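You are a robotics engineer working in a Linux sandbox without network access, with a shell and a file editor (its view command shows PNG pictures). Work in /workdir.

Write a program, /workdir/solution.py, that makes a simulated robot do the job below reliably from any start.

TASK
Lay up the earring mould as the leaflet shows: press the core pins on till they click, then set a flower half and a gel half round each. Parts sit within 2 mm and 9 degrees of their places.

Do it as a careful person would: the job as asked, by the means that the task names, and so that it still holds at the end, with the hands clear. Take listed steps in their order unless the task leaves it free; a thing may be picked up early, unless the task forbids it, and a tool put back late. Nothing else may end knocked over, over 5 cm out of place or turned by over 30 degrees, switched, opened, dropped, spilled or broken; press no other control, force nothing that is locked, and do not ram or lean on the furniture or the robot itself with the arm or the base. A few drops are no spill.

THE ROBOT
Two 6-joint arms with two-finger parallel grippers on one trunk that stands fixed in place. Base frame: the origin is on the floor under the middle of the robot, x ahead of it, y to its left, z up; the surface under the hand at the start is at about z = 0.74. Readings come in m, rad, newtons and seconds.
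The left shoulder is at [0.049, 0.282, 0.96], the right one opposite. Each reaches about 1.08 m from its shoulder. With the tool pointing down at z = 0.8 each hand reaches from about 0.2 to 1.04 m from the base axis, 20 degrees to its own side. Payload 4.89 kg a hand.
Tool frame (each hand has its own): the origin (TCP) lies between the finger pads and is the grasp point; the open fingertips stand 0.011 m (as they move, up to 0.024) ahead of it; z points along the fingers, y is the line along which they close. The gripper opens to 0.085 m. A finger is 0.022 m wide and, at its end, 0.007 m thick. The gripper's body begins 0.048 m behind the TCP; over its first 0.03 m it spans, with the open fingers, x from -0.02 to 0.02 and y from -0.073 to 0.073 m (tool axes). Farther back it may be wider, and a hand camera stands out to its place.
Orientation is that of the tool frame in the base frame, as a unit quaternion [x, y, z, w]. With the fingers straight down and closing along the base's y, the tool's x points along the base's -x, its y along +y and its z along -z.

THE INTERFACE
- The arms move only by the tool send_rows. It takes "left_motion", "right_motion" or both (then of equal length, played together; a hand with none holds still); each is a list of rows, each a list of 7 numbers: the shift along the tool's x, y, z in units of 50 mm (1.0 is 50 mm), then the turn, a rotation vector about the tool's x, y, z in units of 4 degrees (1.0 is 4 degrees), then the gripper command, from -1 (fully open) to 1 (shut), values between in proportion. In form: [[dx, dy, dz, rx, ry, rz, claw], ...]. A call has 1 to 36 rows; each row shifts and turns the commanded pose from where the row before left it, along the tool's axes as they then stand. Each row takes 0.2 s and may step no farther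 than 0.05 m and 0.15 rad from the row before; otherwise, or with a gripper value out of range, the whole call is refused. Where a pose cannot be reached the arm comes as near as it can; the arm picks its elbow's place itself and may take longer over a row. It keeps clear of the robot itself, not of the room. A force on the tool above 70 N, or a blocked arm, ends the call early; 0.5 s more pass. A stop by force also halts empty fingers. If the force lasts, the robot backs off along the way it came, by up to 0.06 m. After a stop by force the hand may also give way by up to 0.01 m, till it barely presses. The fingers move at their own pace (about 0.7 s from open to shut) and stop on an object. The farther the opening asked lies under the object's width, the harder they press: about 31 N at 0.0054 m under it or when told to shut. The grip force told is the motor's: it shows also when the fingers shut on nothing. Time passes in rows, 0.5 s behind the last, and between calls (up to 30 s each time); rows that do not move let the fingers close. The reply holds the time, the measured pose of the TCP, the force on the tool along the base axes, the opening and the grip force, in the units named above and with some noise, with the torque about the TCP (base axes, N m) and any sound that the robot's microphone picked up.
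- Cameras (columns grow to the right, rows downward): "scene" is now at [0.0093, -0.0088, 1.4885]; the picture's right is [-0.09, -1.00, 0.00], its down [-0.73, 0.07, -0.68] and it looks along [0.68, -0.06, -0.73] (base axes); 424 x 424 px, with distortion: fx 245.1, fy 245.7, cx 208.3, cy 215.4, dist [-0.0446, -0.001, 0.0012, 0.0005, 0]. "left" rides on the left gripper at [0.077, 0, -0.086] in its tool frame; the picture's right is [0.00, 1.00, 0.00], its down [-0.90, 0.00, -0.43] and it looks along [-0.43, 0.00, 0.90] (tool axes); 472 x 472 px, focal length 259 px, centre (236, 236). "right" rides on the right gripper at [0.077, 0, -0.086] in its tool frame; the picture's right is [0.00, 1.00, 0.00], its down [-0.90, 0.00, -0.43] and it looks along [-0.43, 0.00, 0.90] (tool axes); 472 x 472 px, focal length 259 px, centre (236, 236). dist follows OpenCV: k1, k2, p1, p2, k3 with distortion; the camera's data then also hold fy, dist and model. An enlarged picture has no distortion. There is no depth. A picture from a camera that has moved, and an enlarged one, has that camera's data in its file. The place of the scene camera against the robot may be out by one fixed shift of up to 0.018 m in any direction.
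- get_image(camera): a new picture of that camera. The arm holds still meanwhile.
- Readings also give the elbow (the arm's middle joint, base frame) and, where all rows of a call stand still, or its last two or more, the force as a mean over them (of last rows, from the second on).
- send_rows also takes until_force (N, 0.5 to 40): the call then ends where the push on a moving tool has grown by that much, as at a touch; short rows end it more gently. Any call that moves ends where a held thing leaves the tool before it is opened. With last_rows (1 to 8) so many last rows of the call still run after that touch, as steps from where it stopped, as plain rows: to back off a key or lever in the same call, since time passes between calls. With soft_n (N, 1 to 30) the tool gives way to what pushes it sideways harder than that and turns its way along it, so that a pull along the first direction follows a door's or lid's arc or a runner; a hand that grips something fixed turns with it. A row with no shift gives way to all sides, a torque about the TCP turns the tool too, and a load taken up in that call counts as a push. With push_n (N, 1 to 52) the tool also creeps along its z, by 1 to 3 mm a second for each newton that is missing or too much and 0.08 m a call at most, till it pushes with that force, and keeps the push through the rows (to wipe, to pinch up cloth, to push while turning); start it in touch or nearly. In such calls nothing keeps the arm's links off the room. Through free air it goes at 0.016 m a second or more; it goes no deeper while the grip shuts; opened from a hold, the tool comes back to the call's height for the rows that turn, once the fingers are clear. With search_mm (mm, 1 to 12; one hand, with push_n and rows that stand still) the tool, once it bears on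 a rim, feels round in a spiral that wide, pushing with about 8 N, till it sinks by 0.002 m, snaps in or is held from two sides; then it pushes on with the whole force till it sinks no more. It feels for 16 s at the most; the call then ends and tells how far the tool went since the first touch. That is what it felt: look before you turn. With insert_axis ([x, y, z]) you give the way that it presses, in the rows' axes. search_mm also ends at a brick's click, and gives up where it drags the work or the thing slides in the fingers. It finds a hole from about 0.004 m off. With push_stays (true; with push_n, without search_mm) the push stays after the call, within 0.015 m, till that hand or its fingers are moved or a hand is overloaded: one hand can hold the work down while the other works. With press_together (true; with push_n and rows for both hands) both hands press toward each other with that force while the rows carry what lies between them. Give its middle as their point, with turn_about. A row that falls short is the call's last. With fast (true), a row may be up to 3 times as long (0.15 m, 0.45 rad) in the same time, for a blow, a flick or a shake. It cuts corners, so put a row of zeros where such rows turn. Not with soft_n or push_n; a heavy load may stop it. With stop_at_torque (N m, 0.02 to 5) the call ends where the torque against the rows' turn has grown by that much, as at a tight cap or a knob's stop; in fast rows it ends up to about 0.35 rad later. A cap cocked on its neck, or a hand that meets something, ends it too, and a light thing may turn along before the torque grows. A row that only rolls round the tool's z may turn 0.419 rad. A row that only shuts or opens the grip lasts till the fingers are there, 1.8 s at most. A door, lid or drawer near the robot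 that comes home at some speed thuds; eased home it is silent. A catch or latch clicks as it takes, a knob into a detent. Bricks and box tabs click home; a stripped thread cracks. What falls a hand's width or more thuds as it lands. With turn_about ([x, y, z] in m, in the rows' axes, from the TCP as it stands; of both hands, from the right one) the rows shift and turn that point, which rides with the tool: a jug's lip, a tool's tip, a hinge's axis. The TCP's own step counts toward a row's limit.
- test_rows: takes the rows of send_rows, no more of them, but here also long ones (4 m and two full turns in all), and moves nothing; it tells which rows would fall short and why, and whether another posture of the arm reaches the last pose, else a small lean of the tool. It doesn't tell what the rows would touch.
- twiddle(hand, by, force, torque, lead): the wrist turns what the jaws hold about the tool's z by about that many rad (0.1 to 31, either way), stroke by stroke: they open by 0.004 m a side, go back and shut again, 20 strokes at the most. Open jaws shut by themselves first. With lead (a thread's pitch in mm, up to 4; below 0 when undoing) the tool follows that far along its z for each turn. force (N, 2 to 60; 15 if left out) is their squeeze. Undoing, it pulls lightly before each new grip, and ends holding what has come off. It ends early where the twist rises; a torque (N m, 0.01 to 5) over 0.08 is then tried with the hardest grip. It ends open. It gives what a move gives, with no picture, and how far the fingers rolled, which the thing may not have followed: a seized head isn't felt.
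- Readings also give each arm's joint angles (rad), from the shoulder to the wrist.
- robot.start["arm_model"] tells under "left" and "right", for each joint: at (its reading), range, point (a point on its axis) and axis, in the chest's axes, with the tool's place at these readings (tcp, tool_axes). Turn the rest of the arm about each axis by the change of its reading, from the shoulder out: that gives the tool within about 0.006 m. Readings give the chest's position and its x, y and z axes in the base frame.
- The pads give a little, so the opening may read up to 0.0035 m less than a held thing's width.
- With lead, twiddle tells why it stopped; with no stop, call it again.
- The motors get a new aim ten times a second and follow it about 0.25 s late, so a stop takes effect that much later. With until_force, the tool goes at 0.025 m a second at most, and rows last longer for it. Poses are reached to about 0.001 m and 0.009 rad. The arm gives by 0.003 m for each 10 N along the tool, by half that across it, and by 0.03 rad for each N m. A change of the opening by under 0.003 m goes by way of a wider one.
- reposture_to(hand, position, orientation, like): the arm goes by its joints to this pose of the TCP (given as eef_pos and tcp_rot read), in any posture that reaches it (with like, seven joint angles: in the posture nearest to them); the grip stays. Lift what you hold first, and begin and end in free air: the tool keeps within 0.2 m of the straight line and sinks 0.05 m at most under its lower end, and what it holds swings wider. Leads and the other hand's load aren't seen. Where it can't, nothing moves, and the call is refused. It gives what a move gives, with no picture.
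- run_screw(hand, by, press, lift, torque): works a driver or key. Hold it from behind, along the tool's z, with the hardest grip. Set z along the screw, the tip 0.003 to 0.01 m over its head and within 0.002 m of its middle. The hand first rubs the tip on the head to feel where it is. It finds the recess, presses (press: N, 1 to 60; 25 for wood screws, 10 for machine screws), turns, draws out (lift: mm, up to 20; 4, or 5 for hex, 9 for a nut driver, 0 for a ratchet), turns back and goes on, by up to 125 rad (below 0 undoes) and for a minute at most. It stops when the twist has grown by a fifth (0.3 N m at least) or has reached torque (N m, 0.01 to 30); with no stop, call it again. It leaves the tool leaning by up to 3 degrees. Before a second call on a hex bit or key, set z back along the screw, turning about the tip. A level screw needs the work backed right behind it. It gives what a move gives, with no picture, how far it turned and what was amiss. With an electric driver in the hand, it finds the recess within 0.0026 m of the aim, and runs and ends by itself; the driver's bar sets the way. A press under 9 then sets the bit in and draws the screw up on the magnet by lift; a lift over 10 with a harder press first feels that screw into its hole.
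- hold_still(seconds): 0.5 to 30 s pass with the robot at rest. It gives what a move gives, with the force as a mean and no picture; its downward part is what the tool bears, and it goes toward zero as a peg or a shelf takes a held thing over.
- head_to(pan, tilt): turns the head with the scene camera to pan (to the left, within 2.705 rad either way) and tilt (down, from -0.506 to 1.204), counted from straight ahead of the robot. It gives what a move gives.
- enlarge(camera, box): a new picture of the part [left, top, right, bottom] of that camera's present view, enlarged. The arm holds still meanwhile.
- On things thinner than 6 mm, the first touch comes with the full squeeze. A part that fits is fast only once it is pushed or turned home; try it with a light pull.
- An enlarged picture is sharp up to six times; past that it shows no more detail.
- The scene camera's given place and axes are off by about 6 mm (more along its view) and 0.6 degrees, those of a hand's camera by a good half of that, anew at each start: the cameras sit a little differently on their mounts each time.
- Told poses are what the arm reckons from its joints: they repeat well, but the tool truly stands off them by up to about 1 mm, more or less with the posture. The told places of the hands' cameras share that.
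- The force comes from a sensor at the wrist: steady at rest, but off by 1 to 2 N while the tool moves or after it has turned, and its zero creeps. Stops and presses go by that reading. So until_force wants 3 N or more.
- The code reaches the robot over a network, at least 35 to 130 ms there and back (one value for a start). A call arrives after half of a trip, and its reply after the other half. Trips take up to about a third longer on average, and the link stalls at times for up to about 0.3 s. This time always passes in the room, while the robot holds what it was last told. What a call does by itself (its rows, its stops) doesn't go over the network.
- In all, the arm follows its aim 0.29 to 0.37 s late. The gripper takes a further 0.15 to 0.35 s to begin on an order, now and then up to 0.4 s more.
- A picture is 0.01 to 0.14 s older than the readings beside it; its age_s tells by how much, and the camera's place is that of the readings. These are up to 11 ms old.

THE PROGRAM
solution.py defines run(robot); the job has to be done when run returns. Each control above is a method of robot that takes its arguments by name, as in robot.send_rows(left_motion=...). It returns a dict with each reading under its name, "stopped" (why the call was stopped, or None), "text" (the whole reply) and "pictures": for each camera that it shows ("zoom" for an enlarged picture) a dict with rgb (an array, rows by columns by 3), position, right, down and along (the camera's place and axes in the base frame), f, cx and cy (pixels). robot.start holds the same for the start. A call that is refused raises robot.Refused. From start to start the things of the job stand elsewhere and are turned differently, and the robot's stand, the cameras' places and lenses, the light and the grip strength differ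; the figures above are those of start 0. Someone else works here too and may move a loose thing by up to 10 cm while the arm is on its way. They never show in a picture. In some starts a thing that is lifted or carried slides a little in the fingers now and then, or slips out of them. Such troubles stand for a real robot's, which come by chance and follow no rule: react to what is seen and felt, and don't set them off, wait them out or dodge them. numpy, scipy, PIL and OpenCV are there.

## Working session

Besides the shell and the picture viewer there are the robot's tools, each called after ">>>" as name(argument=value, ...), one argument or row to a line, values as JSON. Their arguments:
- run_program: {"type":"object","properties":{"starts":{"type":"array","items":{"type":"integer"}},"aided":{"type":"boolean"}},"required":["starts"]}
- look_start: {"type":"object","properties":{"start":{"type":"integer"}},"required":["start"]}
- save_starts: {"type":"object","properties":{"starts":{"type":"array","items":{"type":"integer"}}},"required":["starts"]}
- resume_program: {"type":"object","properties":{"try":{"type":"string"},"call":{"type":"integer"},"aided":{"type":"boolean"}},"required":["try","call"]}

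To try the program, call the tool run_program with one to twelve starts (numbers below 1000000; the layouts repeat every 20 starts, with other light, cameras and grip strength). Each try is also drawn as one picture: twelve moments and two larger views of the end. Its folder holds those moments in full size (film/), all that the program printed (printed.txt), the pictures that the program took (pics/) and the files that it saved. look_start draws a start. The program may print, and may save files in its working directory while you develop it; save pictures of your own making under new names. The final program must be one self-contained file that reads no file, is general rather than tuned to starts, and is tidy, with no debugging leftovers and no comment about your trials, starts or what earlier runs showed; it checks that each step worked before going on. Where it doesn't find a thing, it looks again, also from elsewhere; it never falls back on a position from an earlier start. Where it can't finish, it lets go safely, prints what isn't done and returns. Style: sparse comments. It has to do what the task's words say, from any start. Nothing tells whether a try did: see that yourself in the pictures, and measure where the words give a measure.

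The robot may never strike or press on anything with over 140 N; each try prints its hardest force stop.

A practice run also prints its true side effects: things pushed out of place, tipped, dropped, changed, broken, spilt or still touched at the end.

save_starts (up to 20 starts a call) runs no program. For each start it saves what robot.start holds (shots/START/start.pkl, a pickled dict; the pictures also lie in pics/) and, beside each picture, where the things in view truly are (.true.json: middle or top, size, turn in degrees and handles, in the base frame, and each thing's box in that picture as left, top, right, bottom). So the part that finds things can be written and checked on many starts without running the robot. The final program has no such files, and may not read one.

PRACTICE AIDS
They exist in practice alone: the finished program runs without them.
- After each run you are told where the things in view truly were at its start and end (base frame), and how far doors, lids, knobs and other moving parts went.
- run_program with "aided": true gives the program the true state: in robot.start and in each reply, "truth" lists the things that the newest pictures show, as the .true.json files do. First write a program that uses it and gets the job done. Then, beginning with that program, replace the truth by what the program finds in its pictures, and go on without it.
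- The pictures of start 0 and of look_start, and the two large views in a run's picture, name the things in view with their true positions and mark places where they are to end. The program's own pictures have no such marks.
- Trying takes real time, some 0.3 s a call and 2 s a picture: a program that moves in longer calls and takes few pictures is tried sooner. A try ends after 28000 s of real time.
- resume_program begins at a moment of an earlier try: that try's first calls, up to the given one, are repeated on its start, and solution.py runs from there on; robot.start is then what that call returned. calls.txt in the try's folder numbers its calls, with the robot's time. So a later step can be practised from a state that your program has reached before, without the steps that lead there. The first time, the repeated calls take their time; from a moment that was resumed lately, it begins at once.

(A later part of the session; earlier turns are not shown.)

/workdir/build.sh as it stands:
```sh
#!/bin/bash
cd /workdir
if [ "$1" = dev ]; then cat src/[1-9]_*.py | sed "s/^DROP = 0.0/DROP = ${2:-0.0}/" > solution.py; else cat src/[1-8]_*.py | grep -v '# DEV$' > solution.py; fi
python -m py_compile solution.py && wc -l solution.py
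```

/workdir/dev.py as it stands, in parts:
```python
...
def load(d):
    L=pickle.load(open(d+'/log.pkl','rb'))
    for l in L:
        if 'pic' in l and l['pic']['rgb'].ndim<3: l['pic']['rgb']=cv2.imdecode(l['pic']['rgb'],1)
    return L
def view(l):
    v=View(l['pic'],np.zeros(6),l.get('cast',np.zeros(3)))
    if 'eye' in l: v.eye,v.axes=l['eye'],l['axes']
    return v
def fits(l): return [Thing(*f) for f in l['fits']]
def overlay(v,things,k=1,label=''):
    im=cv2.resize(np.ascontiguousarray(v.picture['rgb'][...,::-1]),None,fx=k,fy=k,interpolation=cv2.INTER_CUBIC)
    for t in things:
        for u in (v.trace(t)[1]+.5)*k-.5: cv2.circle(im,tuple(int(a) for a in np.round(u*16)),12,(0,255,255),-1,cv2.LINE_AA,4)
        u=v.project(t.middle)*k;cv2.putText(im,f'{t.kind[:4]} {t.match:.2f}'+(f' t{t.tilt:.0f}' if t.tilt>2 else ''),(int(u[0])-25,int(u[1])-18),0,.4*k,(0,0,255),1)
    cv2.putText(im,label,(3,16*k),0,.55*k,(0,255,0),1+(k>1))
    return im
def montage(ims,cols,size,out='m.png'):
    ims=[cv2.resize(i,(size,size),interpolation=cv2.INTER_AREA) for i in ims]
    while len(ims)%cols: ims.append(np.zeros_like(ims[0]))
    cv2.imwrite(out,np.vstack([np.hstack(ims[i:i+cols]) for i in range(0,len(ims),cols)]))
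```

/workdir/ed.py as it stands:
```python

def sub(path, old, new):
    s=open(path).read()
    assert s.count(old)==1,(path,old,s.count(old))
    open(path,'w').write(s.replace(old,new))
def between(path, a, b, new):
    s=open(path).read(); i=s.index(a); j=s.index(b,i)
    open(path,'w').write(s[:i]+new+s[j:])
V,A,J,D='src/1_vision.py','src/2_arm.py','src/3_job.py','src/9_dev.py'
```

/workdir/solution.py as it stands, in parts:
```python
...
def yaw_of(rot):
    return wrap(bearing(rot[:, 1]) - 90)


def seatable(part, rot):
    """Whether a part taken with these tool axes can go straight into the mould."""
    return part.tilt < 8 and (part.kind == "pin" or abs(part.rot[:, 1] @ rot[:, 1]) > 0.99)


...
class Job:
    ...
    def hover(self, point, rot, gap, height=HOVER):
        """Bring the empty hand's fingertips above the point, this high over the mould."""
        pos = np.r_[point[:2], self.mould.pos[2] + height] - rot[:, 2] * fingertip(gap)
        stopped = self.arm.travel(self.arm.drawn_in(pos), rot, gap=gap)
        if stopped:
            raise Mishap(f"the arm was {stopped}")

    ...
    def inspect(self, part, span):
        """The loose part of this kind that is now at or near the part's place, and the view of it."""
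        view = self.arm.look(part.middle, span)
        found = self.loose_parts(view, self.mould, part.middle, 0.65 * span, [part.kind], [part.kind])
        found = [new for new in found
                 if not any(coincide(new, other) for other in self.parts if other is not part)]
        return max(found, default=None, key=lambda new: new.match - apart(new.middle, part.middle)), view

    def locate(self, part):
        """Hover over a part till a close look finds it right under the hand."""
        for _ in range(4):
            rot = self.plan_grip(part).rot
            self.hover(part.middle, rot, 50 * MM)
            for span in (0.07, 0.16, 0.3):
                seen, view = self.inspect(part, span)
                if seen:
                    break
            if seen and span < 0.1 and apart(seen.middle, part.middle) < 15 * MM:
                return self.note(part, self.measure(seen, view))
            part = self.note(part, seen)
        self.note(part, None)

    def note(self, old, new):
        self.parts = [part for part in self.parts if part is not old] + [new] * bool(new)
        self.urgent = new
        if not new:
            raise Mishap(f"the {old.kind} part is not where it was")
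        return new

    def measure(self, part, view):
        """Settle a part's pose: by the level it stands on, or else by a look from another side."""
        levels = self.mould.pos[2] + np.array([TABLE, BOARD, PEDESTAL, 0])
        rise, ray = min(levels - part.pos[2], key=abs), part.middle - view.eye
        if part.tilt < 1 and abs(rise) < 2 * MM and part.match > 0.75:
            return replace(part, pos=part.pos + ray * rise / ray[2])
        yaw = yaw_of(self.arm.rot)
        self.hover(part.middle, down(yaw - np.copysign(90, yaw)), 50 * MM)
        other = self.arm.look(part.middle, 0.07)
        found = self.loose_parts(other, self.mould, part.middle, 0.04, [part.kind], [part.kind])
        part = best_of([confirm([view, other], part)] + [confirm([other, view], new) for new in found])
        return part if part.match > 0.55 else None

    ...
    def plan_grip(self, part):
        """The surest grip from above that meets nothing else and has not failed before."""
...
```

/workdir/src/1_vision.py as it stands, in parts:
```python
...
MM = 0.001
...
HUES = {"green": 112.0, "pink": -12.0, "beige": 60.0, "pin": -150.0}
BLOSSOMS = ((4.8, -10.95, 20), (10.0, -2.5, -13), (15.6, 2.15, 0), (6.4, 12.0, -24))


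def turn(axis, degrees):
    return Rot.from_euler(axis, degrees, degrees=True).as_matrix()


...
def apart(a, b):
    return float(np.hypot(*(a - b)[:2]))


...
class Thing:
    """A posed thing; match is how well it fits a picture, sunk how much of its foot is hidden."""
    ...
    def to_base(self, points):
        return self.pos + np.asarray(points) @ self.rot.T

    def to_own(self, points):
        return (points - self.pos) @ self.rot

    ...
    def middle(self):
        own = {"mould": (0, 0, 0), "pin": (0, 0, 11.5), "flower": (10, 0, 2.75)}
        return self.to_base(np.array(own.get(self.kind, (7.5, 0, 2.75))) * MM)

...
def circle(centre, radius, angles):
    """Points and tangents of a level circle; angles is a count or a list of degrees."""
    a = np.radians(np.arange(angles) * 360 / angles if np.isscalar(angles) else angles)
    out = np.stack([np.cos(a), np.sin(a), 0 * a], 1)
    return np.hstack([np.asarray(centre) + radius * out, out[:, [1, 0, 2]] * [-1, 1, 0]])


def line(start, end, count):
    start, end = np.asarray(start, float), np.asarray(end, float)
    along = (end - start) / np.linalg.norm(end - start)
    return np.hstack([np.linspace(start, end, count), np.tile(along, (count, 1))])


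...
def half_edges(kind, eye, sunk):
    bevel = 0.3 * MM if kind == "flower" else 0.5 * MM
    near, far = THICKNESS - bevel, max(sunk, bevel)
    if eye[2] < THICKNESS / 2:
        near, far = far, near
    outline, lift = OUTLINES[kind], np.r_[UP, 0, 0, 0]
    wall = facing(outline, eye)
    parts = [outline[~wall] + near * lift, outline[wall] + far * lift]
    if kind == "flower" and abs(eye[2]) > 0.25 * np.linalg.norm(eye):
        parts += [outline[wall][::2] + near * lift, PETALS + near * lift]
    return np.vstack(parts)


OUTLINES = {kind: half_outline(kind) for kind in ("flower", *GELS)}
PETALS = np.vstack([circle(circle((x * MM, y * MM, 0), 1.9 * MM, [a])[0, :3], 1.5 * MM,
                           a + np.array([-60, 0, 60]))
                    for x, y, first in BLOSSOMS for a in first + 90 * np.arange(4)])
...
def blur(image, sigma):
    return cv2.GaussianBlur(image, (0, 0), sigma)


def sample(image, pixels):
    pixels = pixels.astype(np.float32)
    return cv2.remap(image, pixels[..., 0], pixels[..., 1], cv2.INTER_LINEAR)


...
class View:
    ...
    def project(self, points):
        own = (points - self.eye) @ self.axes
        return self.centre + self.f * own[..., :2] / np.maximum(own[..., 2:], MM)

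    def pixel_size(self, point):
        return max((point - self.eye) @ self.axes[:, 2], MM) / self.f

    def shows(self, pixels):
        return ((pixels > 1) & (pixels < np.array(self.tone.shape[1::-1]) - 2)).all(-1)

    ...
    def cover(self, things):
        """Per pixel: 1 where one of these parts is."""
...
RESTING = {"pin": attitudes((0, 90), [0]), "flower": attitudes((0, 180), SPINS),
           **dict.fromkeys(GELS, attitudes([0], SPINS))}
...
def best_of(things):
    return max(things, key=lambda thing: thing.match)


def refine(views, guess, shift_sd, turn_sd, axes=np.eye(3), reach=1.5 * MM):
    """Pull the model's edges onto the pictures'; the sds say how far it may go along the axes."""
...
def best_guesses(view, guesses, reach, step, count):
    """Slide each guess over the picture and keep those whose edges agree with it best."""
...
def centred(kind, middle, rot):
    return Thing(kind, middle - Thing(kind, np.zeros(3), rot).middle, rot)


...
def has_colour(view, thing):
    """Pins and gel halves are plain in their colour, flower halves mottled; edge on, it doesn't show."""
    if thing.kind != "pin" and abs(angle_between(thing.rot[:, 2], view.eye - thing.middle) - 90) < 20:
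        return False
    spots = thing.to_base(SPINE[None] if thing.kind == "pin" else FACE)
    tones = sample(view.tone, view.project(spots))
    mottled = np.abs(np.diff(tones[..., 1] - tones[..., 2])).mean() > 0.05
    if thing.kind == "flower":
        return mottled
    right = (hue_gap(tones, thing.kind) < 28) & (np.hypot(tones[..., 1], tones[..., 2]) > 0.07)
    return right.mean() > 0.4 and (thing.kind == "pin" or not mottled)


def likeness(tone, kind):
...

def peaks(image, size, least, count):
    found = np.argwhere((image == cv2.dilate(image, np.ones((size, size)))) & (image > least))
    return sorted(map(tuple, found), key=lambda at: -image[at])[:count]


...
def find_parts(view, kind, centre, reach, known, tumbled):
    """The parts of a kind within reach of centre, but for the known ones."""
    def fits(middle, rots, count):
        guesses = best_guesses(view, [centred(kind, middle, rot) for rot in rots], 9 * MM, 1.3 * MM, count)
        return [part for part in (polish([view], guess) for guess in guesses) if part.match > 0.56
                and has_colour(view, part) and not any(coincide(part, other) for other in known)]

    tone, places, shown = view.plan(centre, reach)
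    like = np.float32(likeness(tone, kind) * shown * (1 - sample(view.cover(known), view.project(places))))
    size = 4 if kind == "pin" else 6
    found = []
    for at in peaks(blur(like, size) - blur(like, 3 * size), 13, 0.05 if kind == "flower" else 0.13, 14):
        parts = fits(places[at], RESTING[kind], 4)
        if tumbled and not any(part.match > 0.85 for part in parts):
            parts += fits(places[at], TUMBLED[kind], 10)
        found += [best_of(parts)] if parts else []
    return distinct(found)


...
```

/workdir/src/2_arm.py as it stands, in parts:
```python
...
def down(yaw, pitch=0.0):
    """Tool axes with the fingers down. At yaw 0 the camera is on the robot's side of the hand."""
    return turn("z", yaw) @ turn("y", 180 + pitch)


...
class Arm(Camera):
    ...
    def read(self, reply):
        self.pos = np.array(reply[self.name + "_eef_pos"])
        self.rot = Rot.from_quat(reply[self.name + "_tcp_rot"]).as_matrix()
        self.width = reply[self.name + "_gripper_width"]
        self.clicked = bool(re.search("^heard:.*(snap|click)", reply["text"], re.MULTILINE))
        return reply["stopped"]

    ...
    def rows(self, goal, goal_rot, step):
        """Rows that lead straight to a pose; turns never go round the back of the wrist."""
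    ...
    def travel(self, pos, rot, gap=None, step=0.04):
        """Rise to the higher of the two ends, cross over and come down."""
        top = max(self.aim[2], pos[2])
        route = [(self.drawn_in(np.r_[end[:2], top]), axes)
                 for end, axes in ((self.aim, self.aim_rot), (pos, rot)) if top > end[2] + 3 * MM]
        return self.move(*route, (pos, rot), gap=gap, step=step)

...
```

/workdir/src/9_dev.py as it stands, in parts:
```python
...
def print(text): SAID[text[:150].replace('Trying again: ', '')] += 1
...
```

```bash
cd /workdir; cat > cr.py <<'E'
exec(open('dev.py').read())
# cr.py n run x,y,z [run x,y,z ...]: last n hand pictures that show the point, cropped
n=int(sys.argv[1]);ims=[]
for d,p in zip(sys.argv[2::2],sys.argv[3::2]):
    p=np.array(eval(p));row=[]
    for i,l in list(enumerate(load(d)))[::-1]:
        if 'eye' not in l: continue
        v=view(l);u=v.project(p);r=0.035/v.pixel_size(p)
        if (u>r*.5).all() and (u<472-r*.5).all():
            im=overlay(v,fits(l));k=250/(2*r)
            im=cv2.warpAffine(im,np.array([[k,0,125-k*u[0]],[0,k,125-k*u[1]]]),(250,250),flags=cv2.INTER_CUBIC)
            cv2.putText(im,f"{d.split('start')[-1]}:{i} {l['tag'][:14]}",(3,14),0,.5,(0,255,0),1);row.append((l['tag'][:4],im))
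    keep=[];cnt={}
    for t,im in row:
        cnt[t]=cnt.get(t,0)+1
        if cnt[t]<=dict(surv=1,find=0,peer=2,audi=0).get(t,9): keep.append(im)
    ims+=(keep+[keep[0]*0]*n)[:n]
montage(ims,n,250)
E
python cr.py 6 runs/018_start9 .616,-.122,.766 runs/018_start14 .598,-.023,.766 runs/018_start17 .699,-.076,.755 runs/018_start15 .636,-.213,.759; grep -B7 -m1 'MISHAP the arm was short' runs/018_start2/out.txt | cut -c1-250
```

```text
  #175 t261.6 r travel<hover [414.7, -225.7, 821.4] [-0.2, 52.0, -0.1] F [-0.5, 0.5, -0.3] w 20.7 0.1  
  #176 t262.5 r travel<hover [415.0, -225.8, 815.3] [0.1, 52.1, 0.2] F [-0.7, 0.2, -0.2] w 20.7 0.0  
  #177 t265.4 r take<swing_up [414.9, -225.8, 763.8] [0.1, 52.1, 0.2] F [0.2, 0.0, -0.1] w 20.7 0.1 {'until_force': 5} 
  #178 t266.8 r grip<take [414.9, -225.8, 763.8] [0.1, 52.1, 0.2] F [0.2, -0.6, -0.5] w 10.9 41.4  
  #179 t268.1 r take<swing_up [414.8, -226.0, 775.8] [0.1, 52.1, 0.2] F [-0.5, 0.2, -0.1] w 10.9 41.4 {'until_force': 8} 
  #180 t269.2 r travel<carry [414.9, -225.9, 813.8] [0.1, 52.1, 0.2] F [-0.3, 0.5, 0.0] w 10.9 41.8  
  #181 t272.1 r travel<carry [382.2, -226.0, 814.4] [-0.2, -35.5, 0.2] F [1.3, -0.3, 0.5] w 10.9 41.4  
MISHAP the arm was short of its aim
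```

View /workdir/m.png

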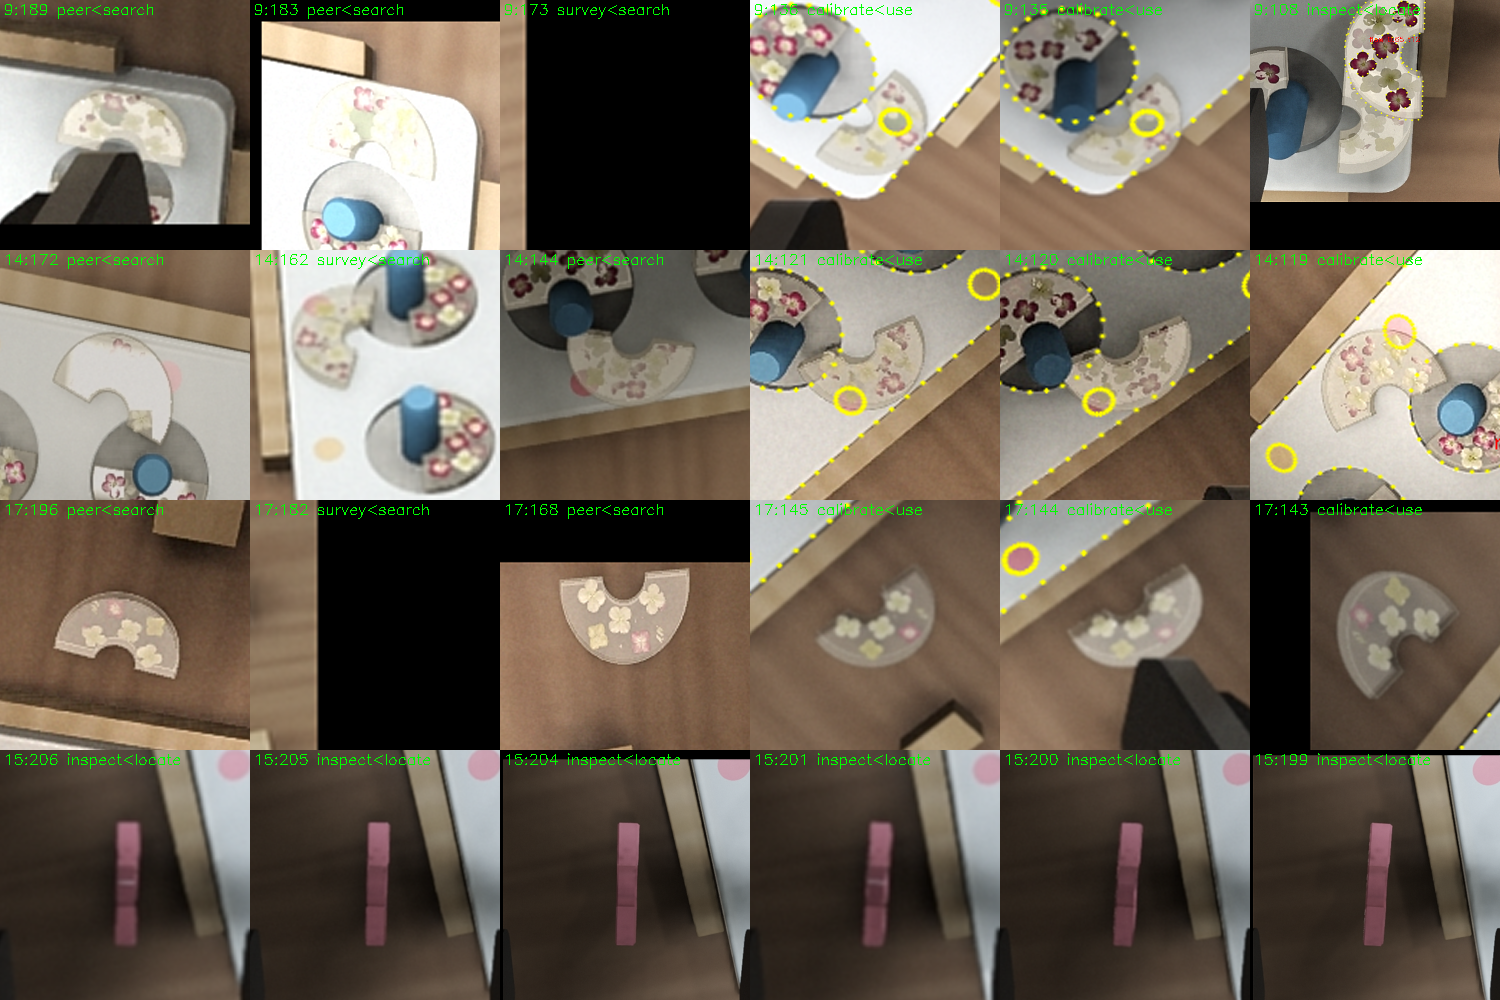

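```bash
cd /workdir && grep -A22 -m1 'MISHAP the arm was short' runs/018_start2/out.txt | grep '#' | cut -c1-330; grep -n "^18[1-6]" runs/018_start2/calls.txt | cut -c1-200; cat > t14.py <<'E'
exec(open('dev.py').read())
ims=[]
for d,i,p,h in (('17',168,(.699,-.076,.755),84),('17',196,(.699,-.076,.755),84),('14',144,(.598,-.023,.766),72),('9',108,(.616,-.122,.766),86)):
    l=load('runs/018_start'+d)[i];v=view(l)
    f=best_of([refine([v],g,(.02,.02,0),(0,0,20)) for g in best_guesses(v,[centred('flower',np.array(p),turn('z',h)@turn('x',180))],5*MM,MM,1)]);print(f)
    x,y=np.meshgrid(np.linspace(25,-5,300),np.linspace(20,-20,400),indexing='ij')
    im=sample(np.ascontiguousarray(l['pic']['rgb'][...,::-1]),v.project(f.to_base(np.dstack([x,y,0*x+1.5])*MM)))
    for k in range(0,25,5): cv2.line(im,(0,250-k*10),(8,250-k*10),(0,255,0))
    for k in range(0,400,50): cv2.line(im,(k,292),(k,300),(0,255,0))
    ims.append(im)
cv2.imwrite('m.png',np.hstack(ims))
E
python t14.py
```

```text
  #182 t273.1 r travel<carry [382.2, -226.2, 815.0] [-0.2, -35.4, 0.2] F [1.6, -0.2, 0.2] w 10.9 41.6  ["right hand out of reach, approached as far as the arm can: row 1 (row 1: the arm would meet the robot's body; short by 0.007 m and 0.0 rad)"]
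  #183 t274.3 r grip<let_go [382.3, -226.2, 815.0] [-0.2, -35.4, 0.2] F [1.6, -0.3, 0.6] w 17.6 0.1  
  #184 t275.2 r let_go<clear_hand [382.3, -226.2, 815.0] [-0.2, -35.4, 0.2] F [1.8, -0.2, 0.4] w 17.6 0.1  ["right hand out of reach, approached as far as the arm can: row 1 (row 1: the arm would meet the robot's body; short by 0.009 m and 0.0 rad)"]
  #185 t277.0 r travel<hover [382.3, -226.2, 815.0] [-0.2, -35.4, 0.2] F [1.6, -0.1, 0.5] w 50.4 0.1  ["right hand out of reach, approached as far as the arm can: row 1 (row 1: the arm would meet the robot's body; short by 0.006 m and 0.0 rad)"]
  #186 t277.9 r let_go<clear_hand [382.3, -226.2, 815.0] [-0.2, -35.4, 0.2] F [1.7, 0.1, 0.5] w 50.4 0.2  ["right hand out of reach, approached as far as the arm can: row 1 (row 1: the arm would meet the robot's body; short by 0.006 m and 0.0 rad)"]
  #187 t278.9 r travel<hover [382.3, -226.2, 815.0] [-0.2, -35.4, 0.2] F [1.6, 0.0, 0.0] w 50.4 0.0  ["right hand out of reach, approached as far as the arm can: row 1 (row 1: the arm would meet the robot's body; short by 0.006 m and 0.0 rad)"]
  #188 t279.8 r let_go<clear_hand [382.3, -226.2, 815.0] [-0.2, -35.4, 0.2] F [1.4, 0.1, 0.2] w 50.4 0.0  ["right hand out of reach, approached as far as the arm can: row 1 (row 1: the arm would meet the robot's body; short by 0.006 m and 0.0 rad)"]
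  #189 t280.8 r travel<hover [382.3, -226.2, 815.0] [-0.2, -35.4, 0.2] F [1.5, 0.2, 0.3] w 50.4 0.1  ["right hand out of reach, approached as far as the arm can: row 1 (row 1: the arm would meet the robot's body; short by 0.006 m and 0.0 rad)"]
  #190 t281.7 r let_go<clear_hand [382.3, -226.2, 815.0] [-0.2, -35.4, 0.2] F [1.5, -0.3, 0.3] w 50.4 0.2  ["right hand out of reach, approached as far as the arm can: row 1 (row 1: the arm would meet the robot's body; short by 0.006 m and 0.0 rad)"]
  #191 t282.7 r travel<hover [382.3, -226.2, 815.0] [-0.2, -35.4, 0.2] F [1.4, -0.4, 0.5] w 50.4 0.1  ["right hand out of reach, approached as far as the arm can: row 1 (row 1: the arm would meet the robot's body; short by 0.006 m and 0.0 rad)"]
181:181 272.1 s send_rows
182:182 273.1 s send_rows
183:183 274.3 s send_rows
184:184 275.2 s send_rows
185:185 277.0 s send_rows
186:186 277.9 s send_rows
flower@[698.6, -77.1, 755.0] h84.8 t180.0 m0.59
flower@[698.6, -77.3, 755.0] h84.8 t180.0 m0.63
flower@[597.3, -24.4, 766.0] h72.1 t180.0 m0.47
flower@[614.1, -121.8, 766.0] h86.6 t180.0 m0.36
```

View /workdir/m.png

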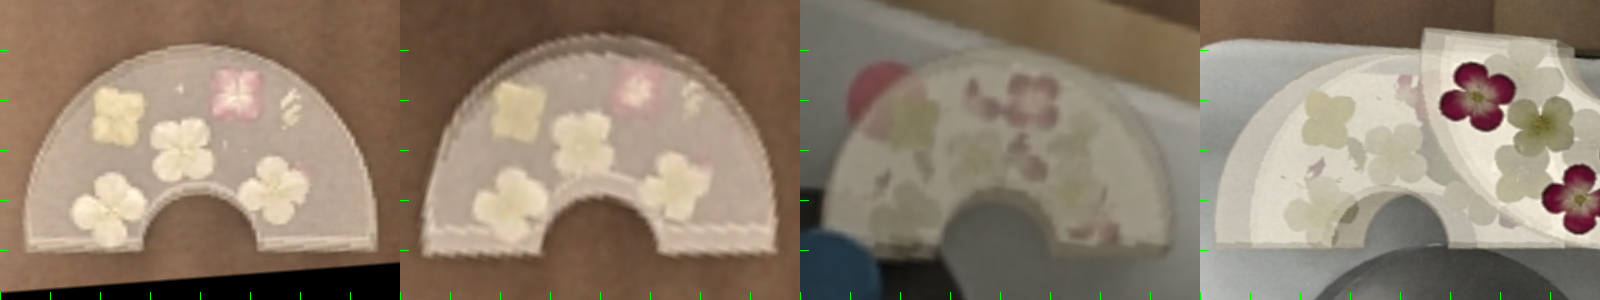

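```bash
cd /workdir && python - <<'E'
exec(open('ed.py').read())
sub(V,'''BLOSSOMS = ((4.8, -10.95, 20), (10.0, -2.5, -13), (15.6, 2.15, 0), (6.4, 12.0, -24))
''','''# A flower half shows crimson blossoms from above and pale ones from below: x, y in mm, and turn.
CRIMSON = ((4.8, -10.95, 20), (10.0, -2.5, -13), (15.6, 2.15, 0), (6.4, 12.0, -24))
PALE = ((4.1, 9.2, 6), (10.1, 1.8, 43), (6.0, -7.4, 8), (13.6, 8.2, 45), (15.7, -3.7, 45))
''')
sub(V,'''        parts += [outline[wall][::2] + near * lift, PETALS + near * lift]
    return np.vstack(parts)
''','''        petals = TOP_PETALS + near * lift if near > far else UNDER_PETALS + MM * lift
        parts += [outline[wall][::2] + near * lift, petals]
    return np.vstack(parts)


def petal_edges(blossoms, spread):
    return np.vstack([circle(circle((x * MM, y * MM, 0), 1.9 * MM, [a])[0, :3], 1.5 * MM, np.add(a, spread))
                      for x, y, first in blossoms for a in range(first, first + 360, 90)])
''')
between(V,'PETALS = np.vstack','FACE = ','''TOP_PETALS, UNDER_PETALS = petal_edges(CRIMSON, (-60, 0, 60)), petal_edges(PALE, (-35, 35))
''')
sub(V,'''    mottled = np.abs(np.diff(tones[..., 1] - tones[..., 2])).mean() > 0.05
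    if thing.kind == "flower":
        return mottled
''','''    mottle = np.abs(np.diff(tones[..., 1] - tones[..., 2])).mean()
    if thing.kind == "flower":
        return mottle > (0.05 if thing.to_own(view.eye)[2] > 0 else 0.018)
''')
sub(V,'(thing.kind == "pin" or not mottled)','(thing.kind == "pin" or mottle < 0.05)')
sub(V,'''def peaks(''','''def busyness(tone):
    """Where a picture is full of small patches of colour, as the underside of a flower half is."""
    detail = np.linalg.norm((blur(tone, 0.7) - blur(tone, 2)) * np.float32([0.25, 1, 1]), axis=2)
    return np.clip(detail / (0.01 + 2 * np.median(detail)) - 0.5, 0, 1)


def peaks(''')
between(V,'''    like = np.float32(likeness(tone, kind) * shown''','        parts = fits(places[at], RESTING','''    unknown = shown * (1 - sample(view.cover(known), view.project(places)))
    size, least = 4 if kind == "pin" else 6, 0.05 if kind == "flower" else 0.13
    spots, found = [], []
    for like in [likeness(tone, kind)] + [busyness(tone)] * (tumbled and kind == "flower"):
        like = np.float32(like * unknown)
        spots += peaks(blur(like, size) - blur(like, 3 * size), 13, least, 14)
    for at in spots:
''')
between(J,'    def locate(','    def note(','''    def locate(self, part):
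        """Hover over a part till a close look finds it right under the hand."""
        yaw, tried = yaw_of(self.plan_grip(part).rot), 0
        for _ in range(5):
            self.hover(part.middle, down(yaw), 50 * MM)
            for span in (0.07, 0.16, 0.3):
                seen, view = self.inspect(part, span)
                if seen:
                    break
            if seen and span < 0.1 and apart(seen.middle, part.middle) < 15 * MM:
                return self.note(part, self.measure(seen, view))
            if seen:
                part = self.note(part, seen)
            elif tried:
                break
            else:
                yaw, tried = across(yaw), 1
        self.note(part, None)

''')
sub(J,'''        yaw = yaw_of(self.arm.rot)
        self.hover(part.middle, down(yaw - np.copysign(90, yaw)), 50 * MM)
''','''        self.hover(part.middle, down(crosswise(yaw_of(self.arm.rot))), 50 * MM)
''')
sub(J,'yaw, tried = across(yaw), 1','yaw, turned = crosswise(yaw), True')
sub(J,'yaw, tried = yaw_of(self.plan_grip(part).rot), 0','yaw, turned = yaw_of(self.plan_grip(part).rot), False')
sub(J,'elif tried:','elif turned:')
sub(J,'''def seatable(''','''def crosswise(yaw):
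    return yaw - np.copysign(90, yaw)


def seatable(''')
E
./build.sh dev; cat > t15.py <<'E'
exec(open('dev.py').read())
# re-run logged find_parts calls for a kind; classify against a known point
kind=sys.argv[1]
for d,p in zip(sys.argv[2::2],sys.argv[3::2]):
    p=np.array(eval(p));L=load(d);hit=[];false=[];t0=time.time();n=0
    first=max(i for i,l in enumerate(L) if l['tag'].startswith('audit'))
    for i,l in list(enumerate(L))[first:first+45]:
        for name,a in l.get('args',[]):
            if name=='find_parts' and a[0]==kind:
                v=view(l);fs=find_parts(v,a[0],a[1],a[2],[Thing(*k) for k in a[3]],a[4]);n+=1
                fs=[f for f in fs if -28*MM<f.middle[2]-.763<30*MM and f.middle[0]<l['mould'][0][0]+.215]
                tol=.03 if l['cam']=='scene' else .012
                if v.shows(v.project(p)) and np.abs(p-a[1])[:2].max()<a[2]-.01: hit.append(f"{i}{l['cam'][0]}:"+','.join(f'{f.match:.2f}t{f.tilt:.0f}' for f in fs if apart(f.middle,p)<tol))
                false+=[f'{i}:{f}' for f in fs if apart(f.middle,p)>=tol]
    print(d,n,'%.1fs each'%((time.time()-t0)/n),*hit,'\n  FALSE',len(false),false[:6])
E
python t15.py flower runs/018_start9 .616,-.122,.766 runs/018_start14 .598,-.023,.766 runs/018_start17 .699,-.076,.755
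cat src/1_vision.py src/2_arm.py > solution.py && cat >> solution.py <<'E'

def run(robot):
    a = Arm(robot, "right")
    a.travel(np.array([0.45, -0.2, 0.815]), down(0))
    for p in ((0.38, -0.226), (0.45, -0.1)):
        r = robot.test_rows(right_motion=a.rows(np.r_[p, 0.815], down(0, -38), 0.04)); print({k: v for k, v in r.items() if k != 'truth'})
    for x in (0.33, 0.38, 0.43, 0.48):
        print(x, [''.join('x' if 'short by' in robot.test_rows(right_motion=a.rows(np.array([x, y, 0.80]), down(h, -38), 0.04))['text'] else '.' for y in np.arange(-0.4, 0.31, 0.05)) for h in (-30, 0, 30)])
E
```

```text
1360 solution.py
Still running in the background as job /tmp/bash_jobs.1000/fe531b0736e6 (pid 4077).
```

>>> run_program(
  starts=[2],
  aided=true,
)

```text
start 2: the program ran to its end; ended at 746 s after 497 calls; force stops 0; side effects: none; picture: runs/019_start2/film.png
truly, at the start (base frame, m): flower half middle [0.545, 0.03, 0.763], turned -90.0 degrees; beige gel half middle [0.613, -0.322, 0.763], turned -90.0 degrees; flower half middle [0.545, -0.04, 0.763], turned -90.0 degrees; beige gel half middle [0.613, -0.392, 0.763], turned -90.0 degrees; flower half middle [0.613, 0.03, 0.763], turned -90.0 degrees; pink gel half middle [0.681, -0.322, 0.763], turned -90.0 degrees; flower half middle [0.613, -0.04, 0.763], turned -90.0 degrees; pink gel half middle [0.681, -0.392, 0.763], turned -90.0 degrees; flower half middle [0.681, 0.03, 0.763], turned -90.0 degrees; green gel half middle [0.545, -0.322, 0.763], turned -90.0 degrees; flower half middle [0.681, -0.04, 0.763], turned -90.0 degrees; green gel half middle [0.545, -0.392, 0.763], turned -90.0 degrees; core pin middle [0.7, 0.213, 0.751], turned -67.0 degrees;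 core pin middle [0.734, -0.39, 0.763], turned -137.0 degrees; core pin middle [0.652, 0.191, 0.751], turned -91.0 degrees; core pin middle [0.515, -0.469, 0.763], turned 15.0 degrees
truly, at the end (base frame, m): flower half middle [0.558, -0.157, 0.762], turned -91.0 degrees; beige gel half middle [0.558, -0.139, 0.762], turned -91.0 degrees; flower half middle [0.558, -0.194, 0.762], turned 90.0 degrees; beige gel half middle [0.558, -0.212, 0.762], turned 89.0 degrees; flower half middle [0.61, -0.157, 0.762], turned -89.0 degrees; pink gel half middle [0.61, -0.139, 0.762], turned -89.0 degrees; flower half middle [0.61, -0.193, 0.762], turned 90.0 degrees; pink gel half middle [0.61, -0.212, 0.762], turned 90.0 degrees; flower half middle [0.662, -0.157, 0.762], turned -91.0 degrees; green gel half middle [0.662, -0.139, 0.762], turned -90.0 degrees; flower half middle [0.662, -0.193, 0.762], turned 90.0 degrees; green gel half middle [0.662, -0.211, 0.762], turned 90.0 degrees; core pin middle [0.662, -0.147, 0.771], turned -157.0 degrees; core pin middle [0.662, -0.204, 0.771], turned -138.0 degrees; core pin middle [0.61, -0.147, 0.771], turned 178.0 degrees; core pin middle [0.61, -0.204, 0.771], turned 15.0 degrees
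{'The mould is laid up.': 1}
```

```bash
cd /workdir; ls; cat /tmp/bash_jobs.1000/fe531b0736e6/rc; cat /tmp/bash_jobs.1000/fe531b0736e6/stdout; cat /tmp/bash_jobs.1000/fe531b0736e6/stderr; ps aux | grep python | head
```

```text
Ms.pkl
__pycache__
build.sh
cr.py
dev.py
e6.py
ed.py
lm.py
m.png
mont.py
old
pics
runs
shots
sm.py
solution.py
src
start0
t1.py
t10.py
t11.py
t12.py
t13.py
t14.py
t15.py
t2.py
t3.py
t4.py
t5.py
t6.py
t7.py
t8.py
t9.py
1360 solution.py
agent     4232  0.0  0.0   4320  2692 ?        S    04:11   0:00 grep pythoncat: /tmp/bash_jobs.1000/fe531b0736e6/rc: No such file or directory
```

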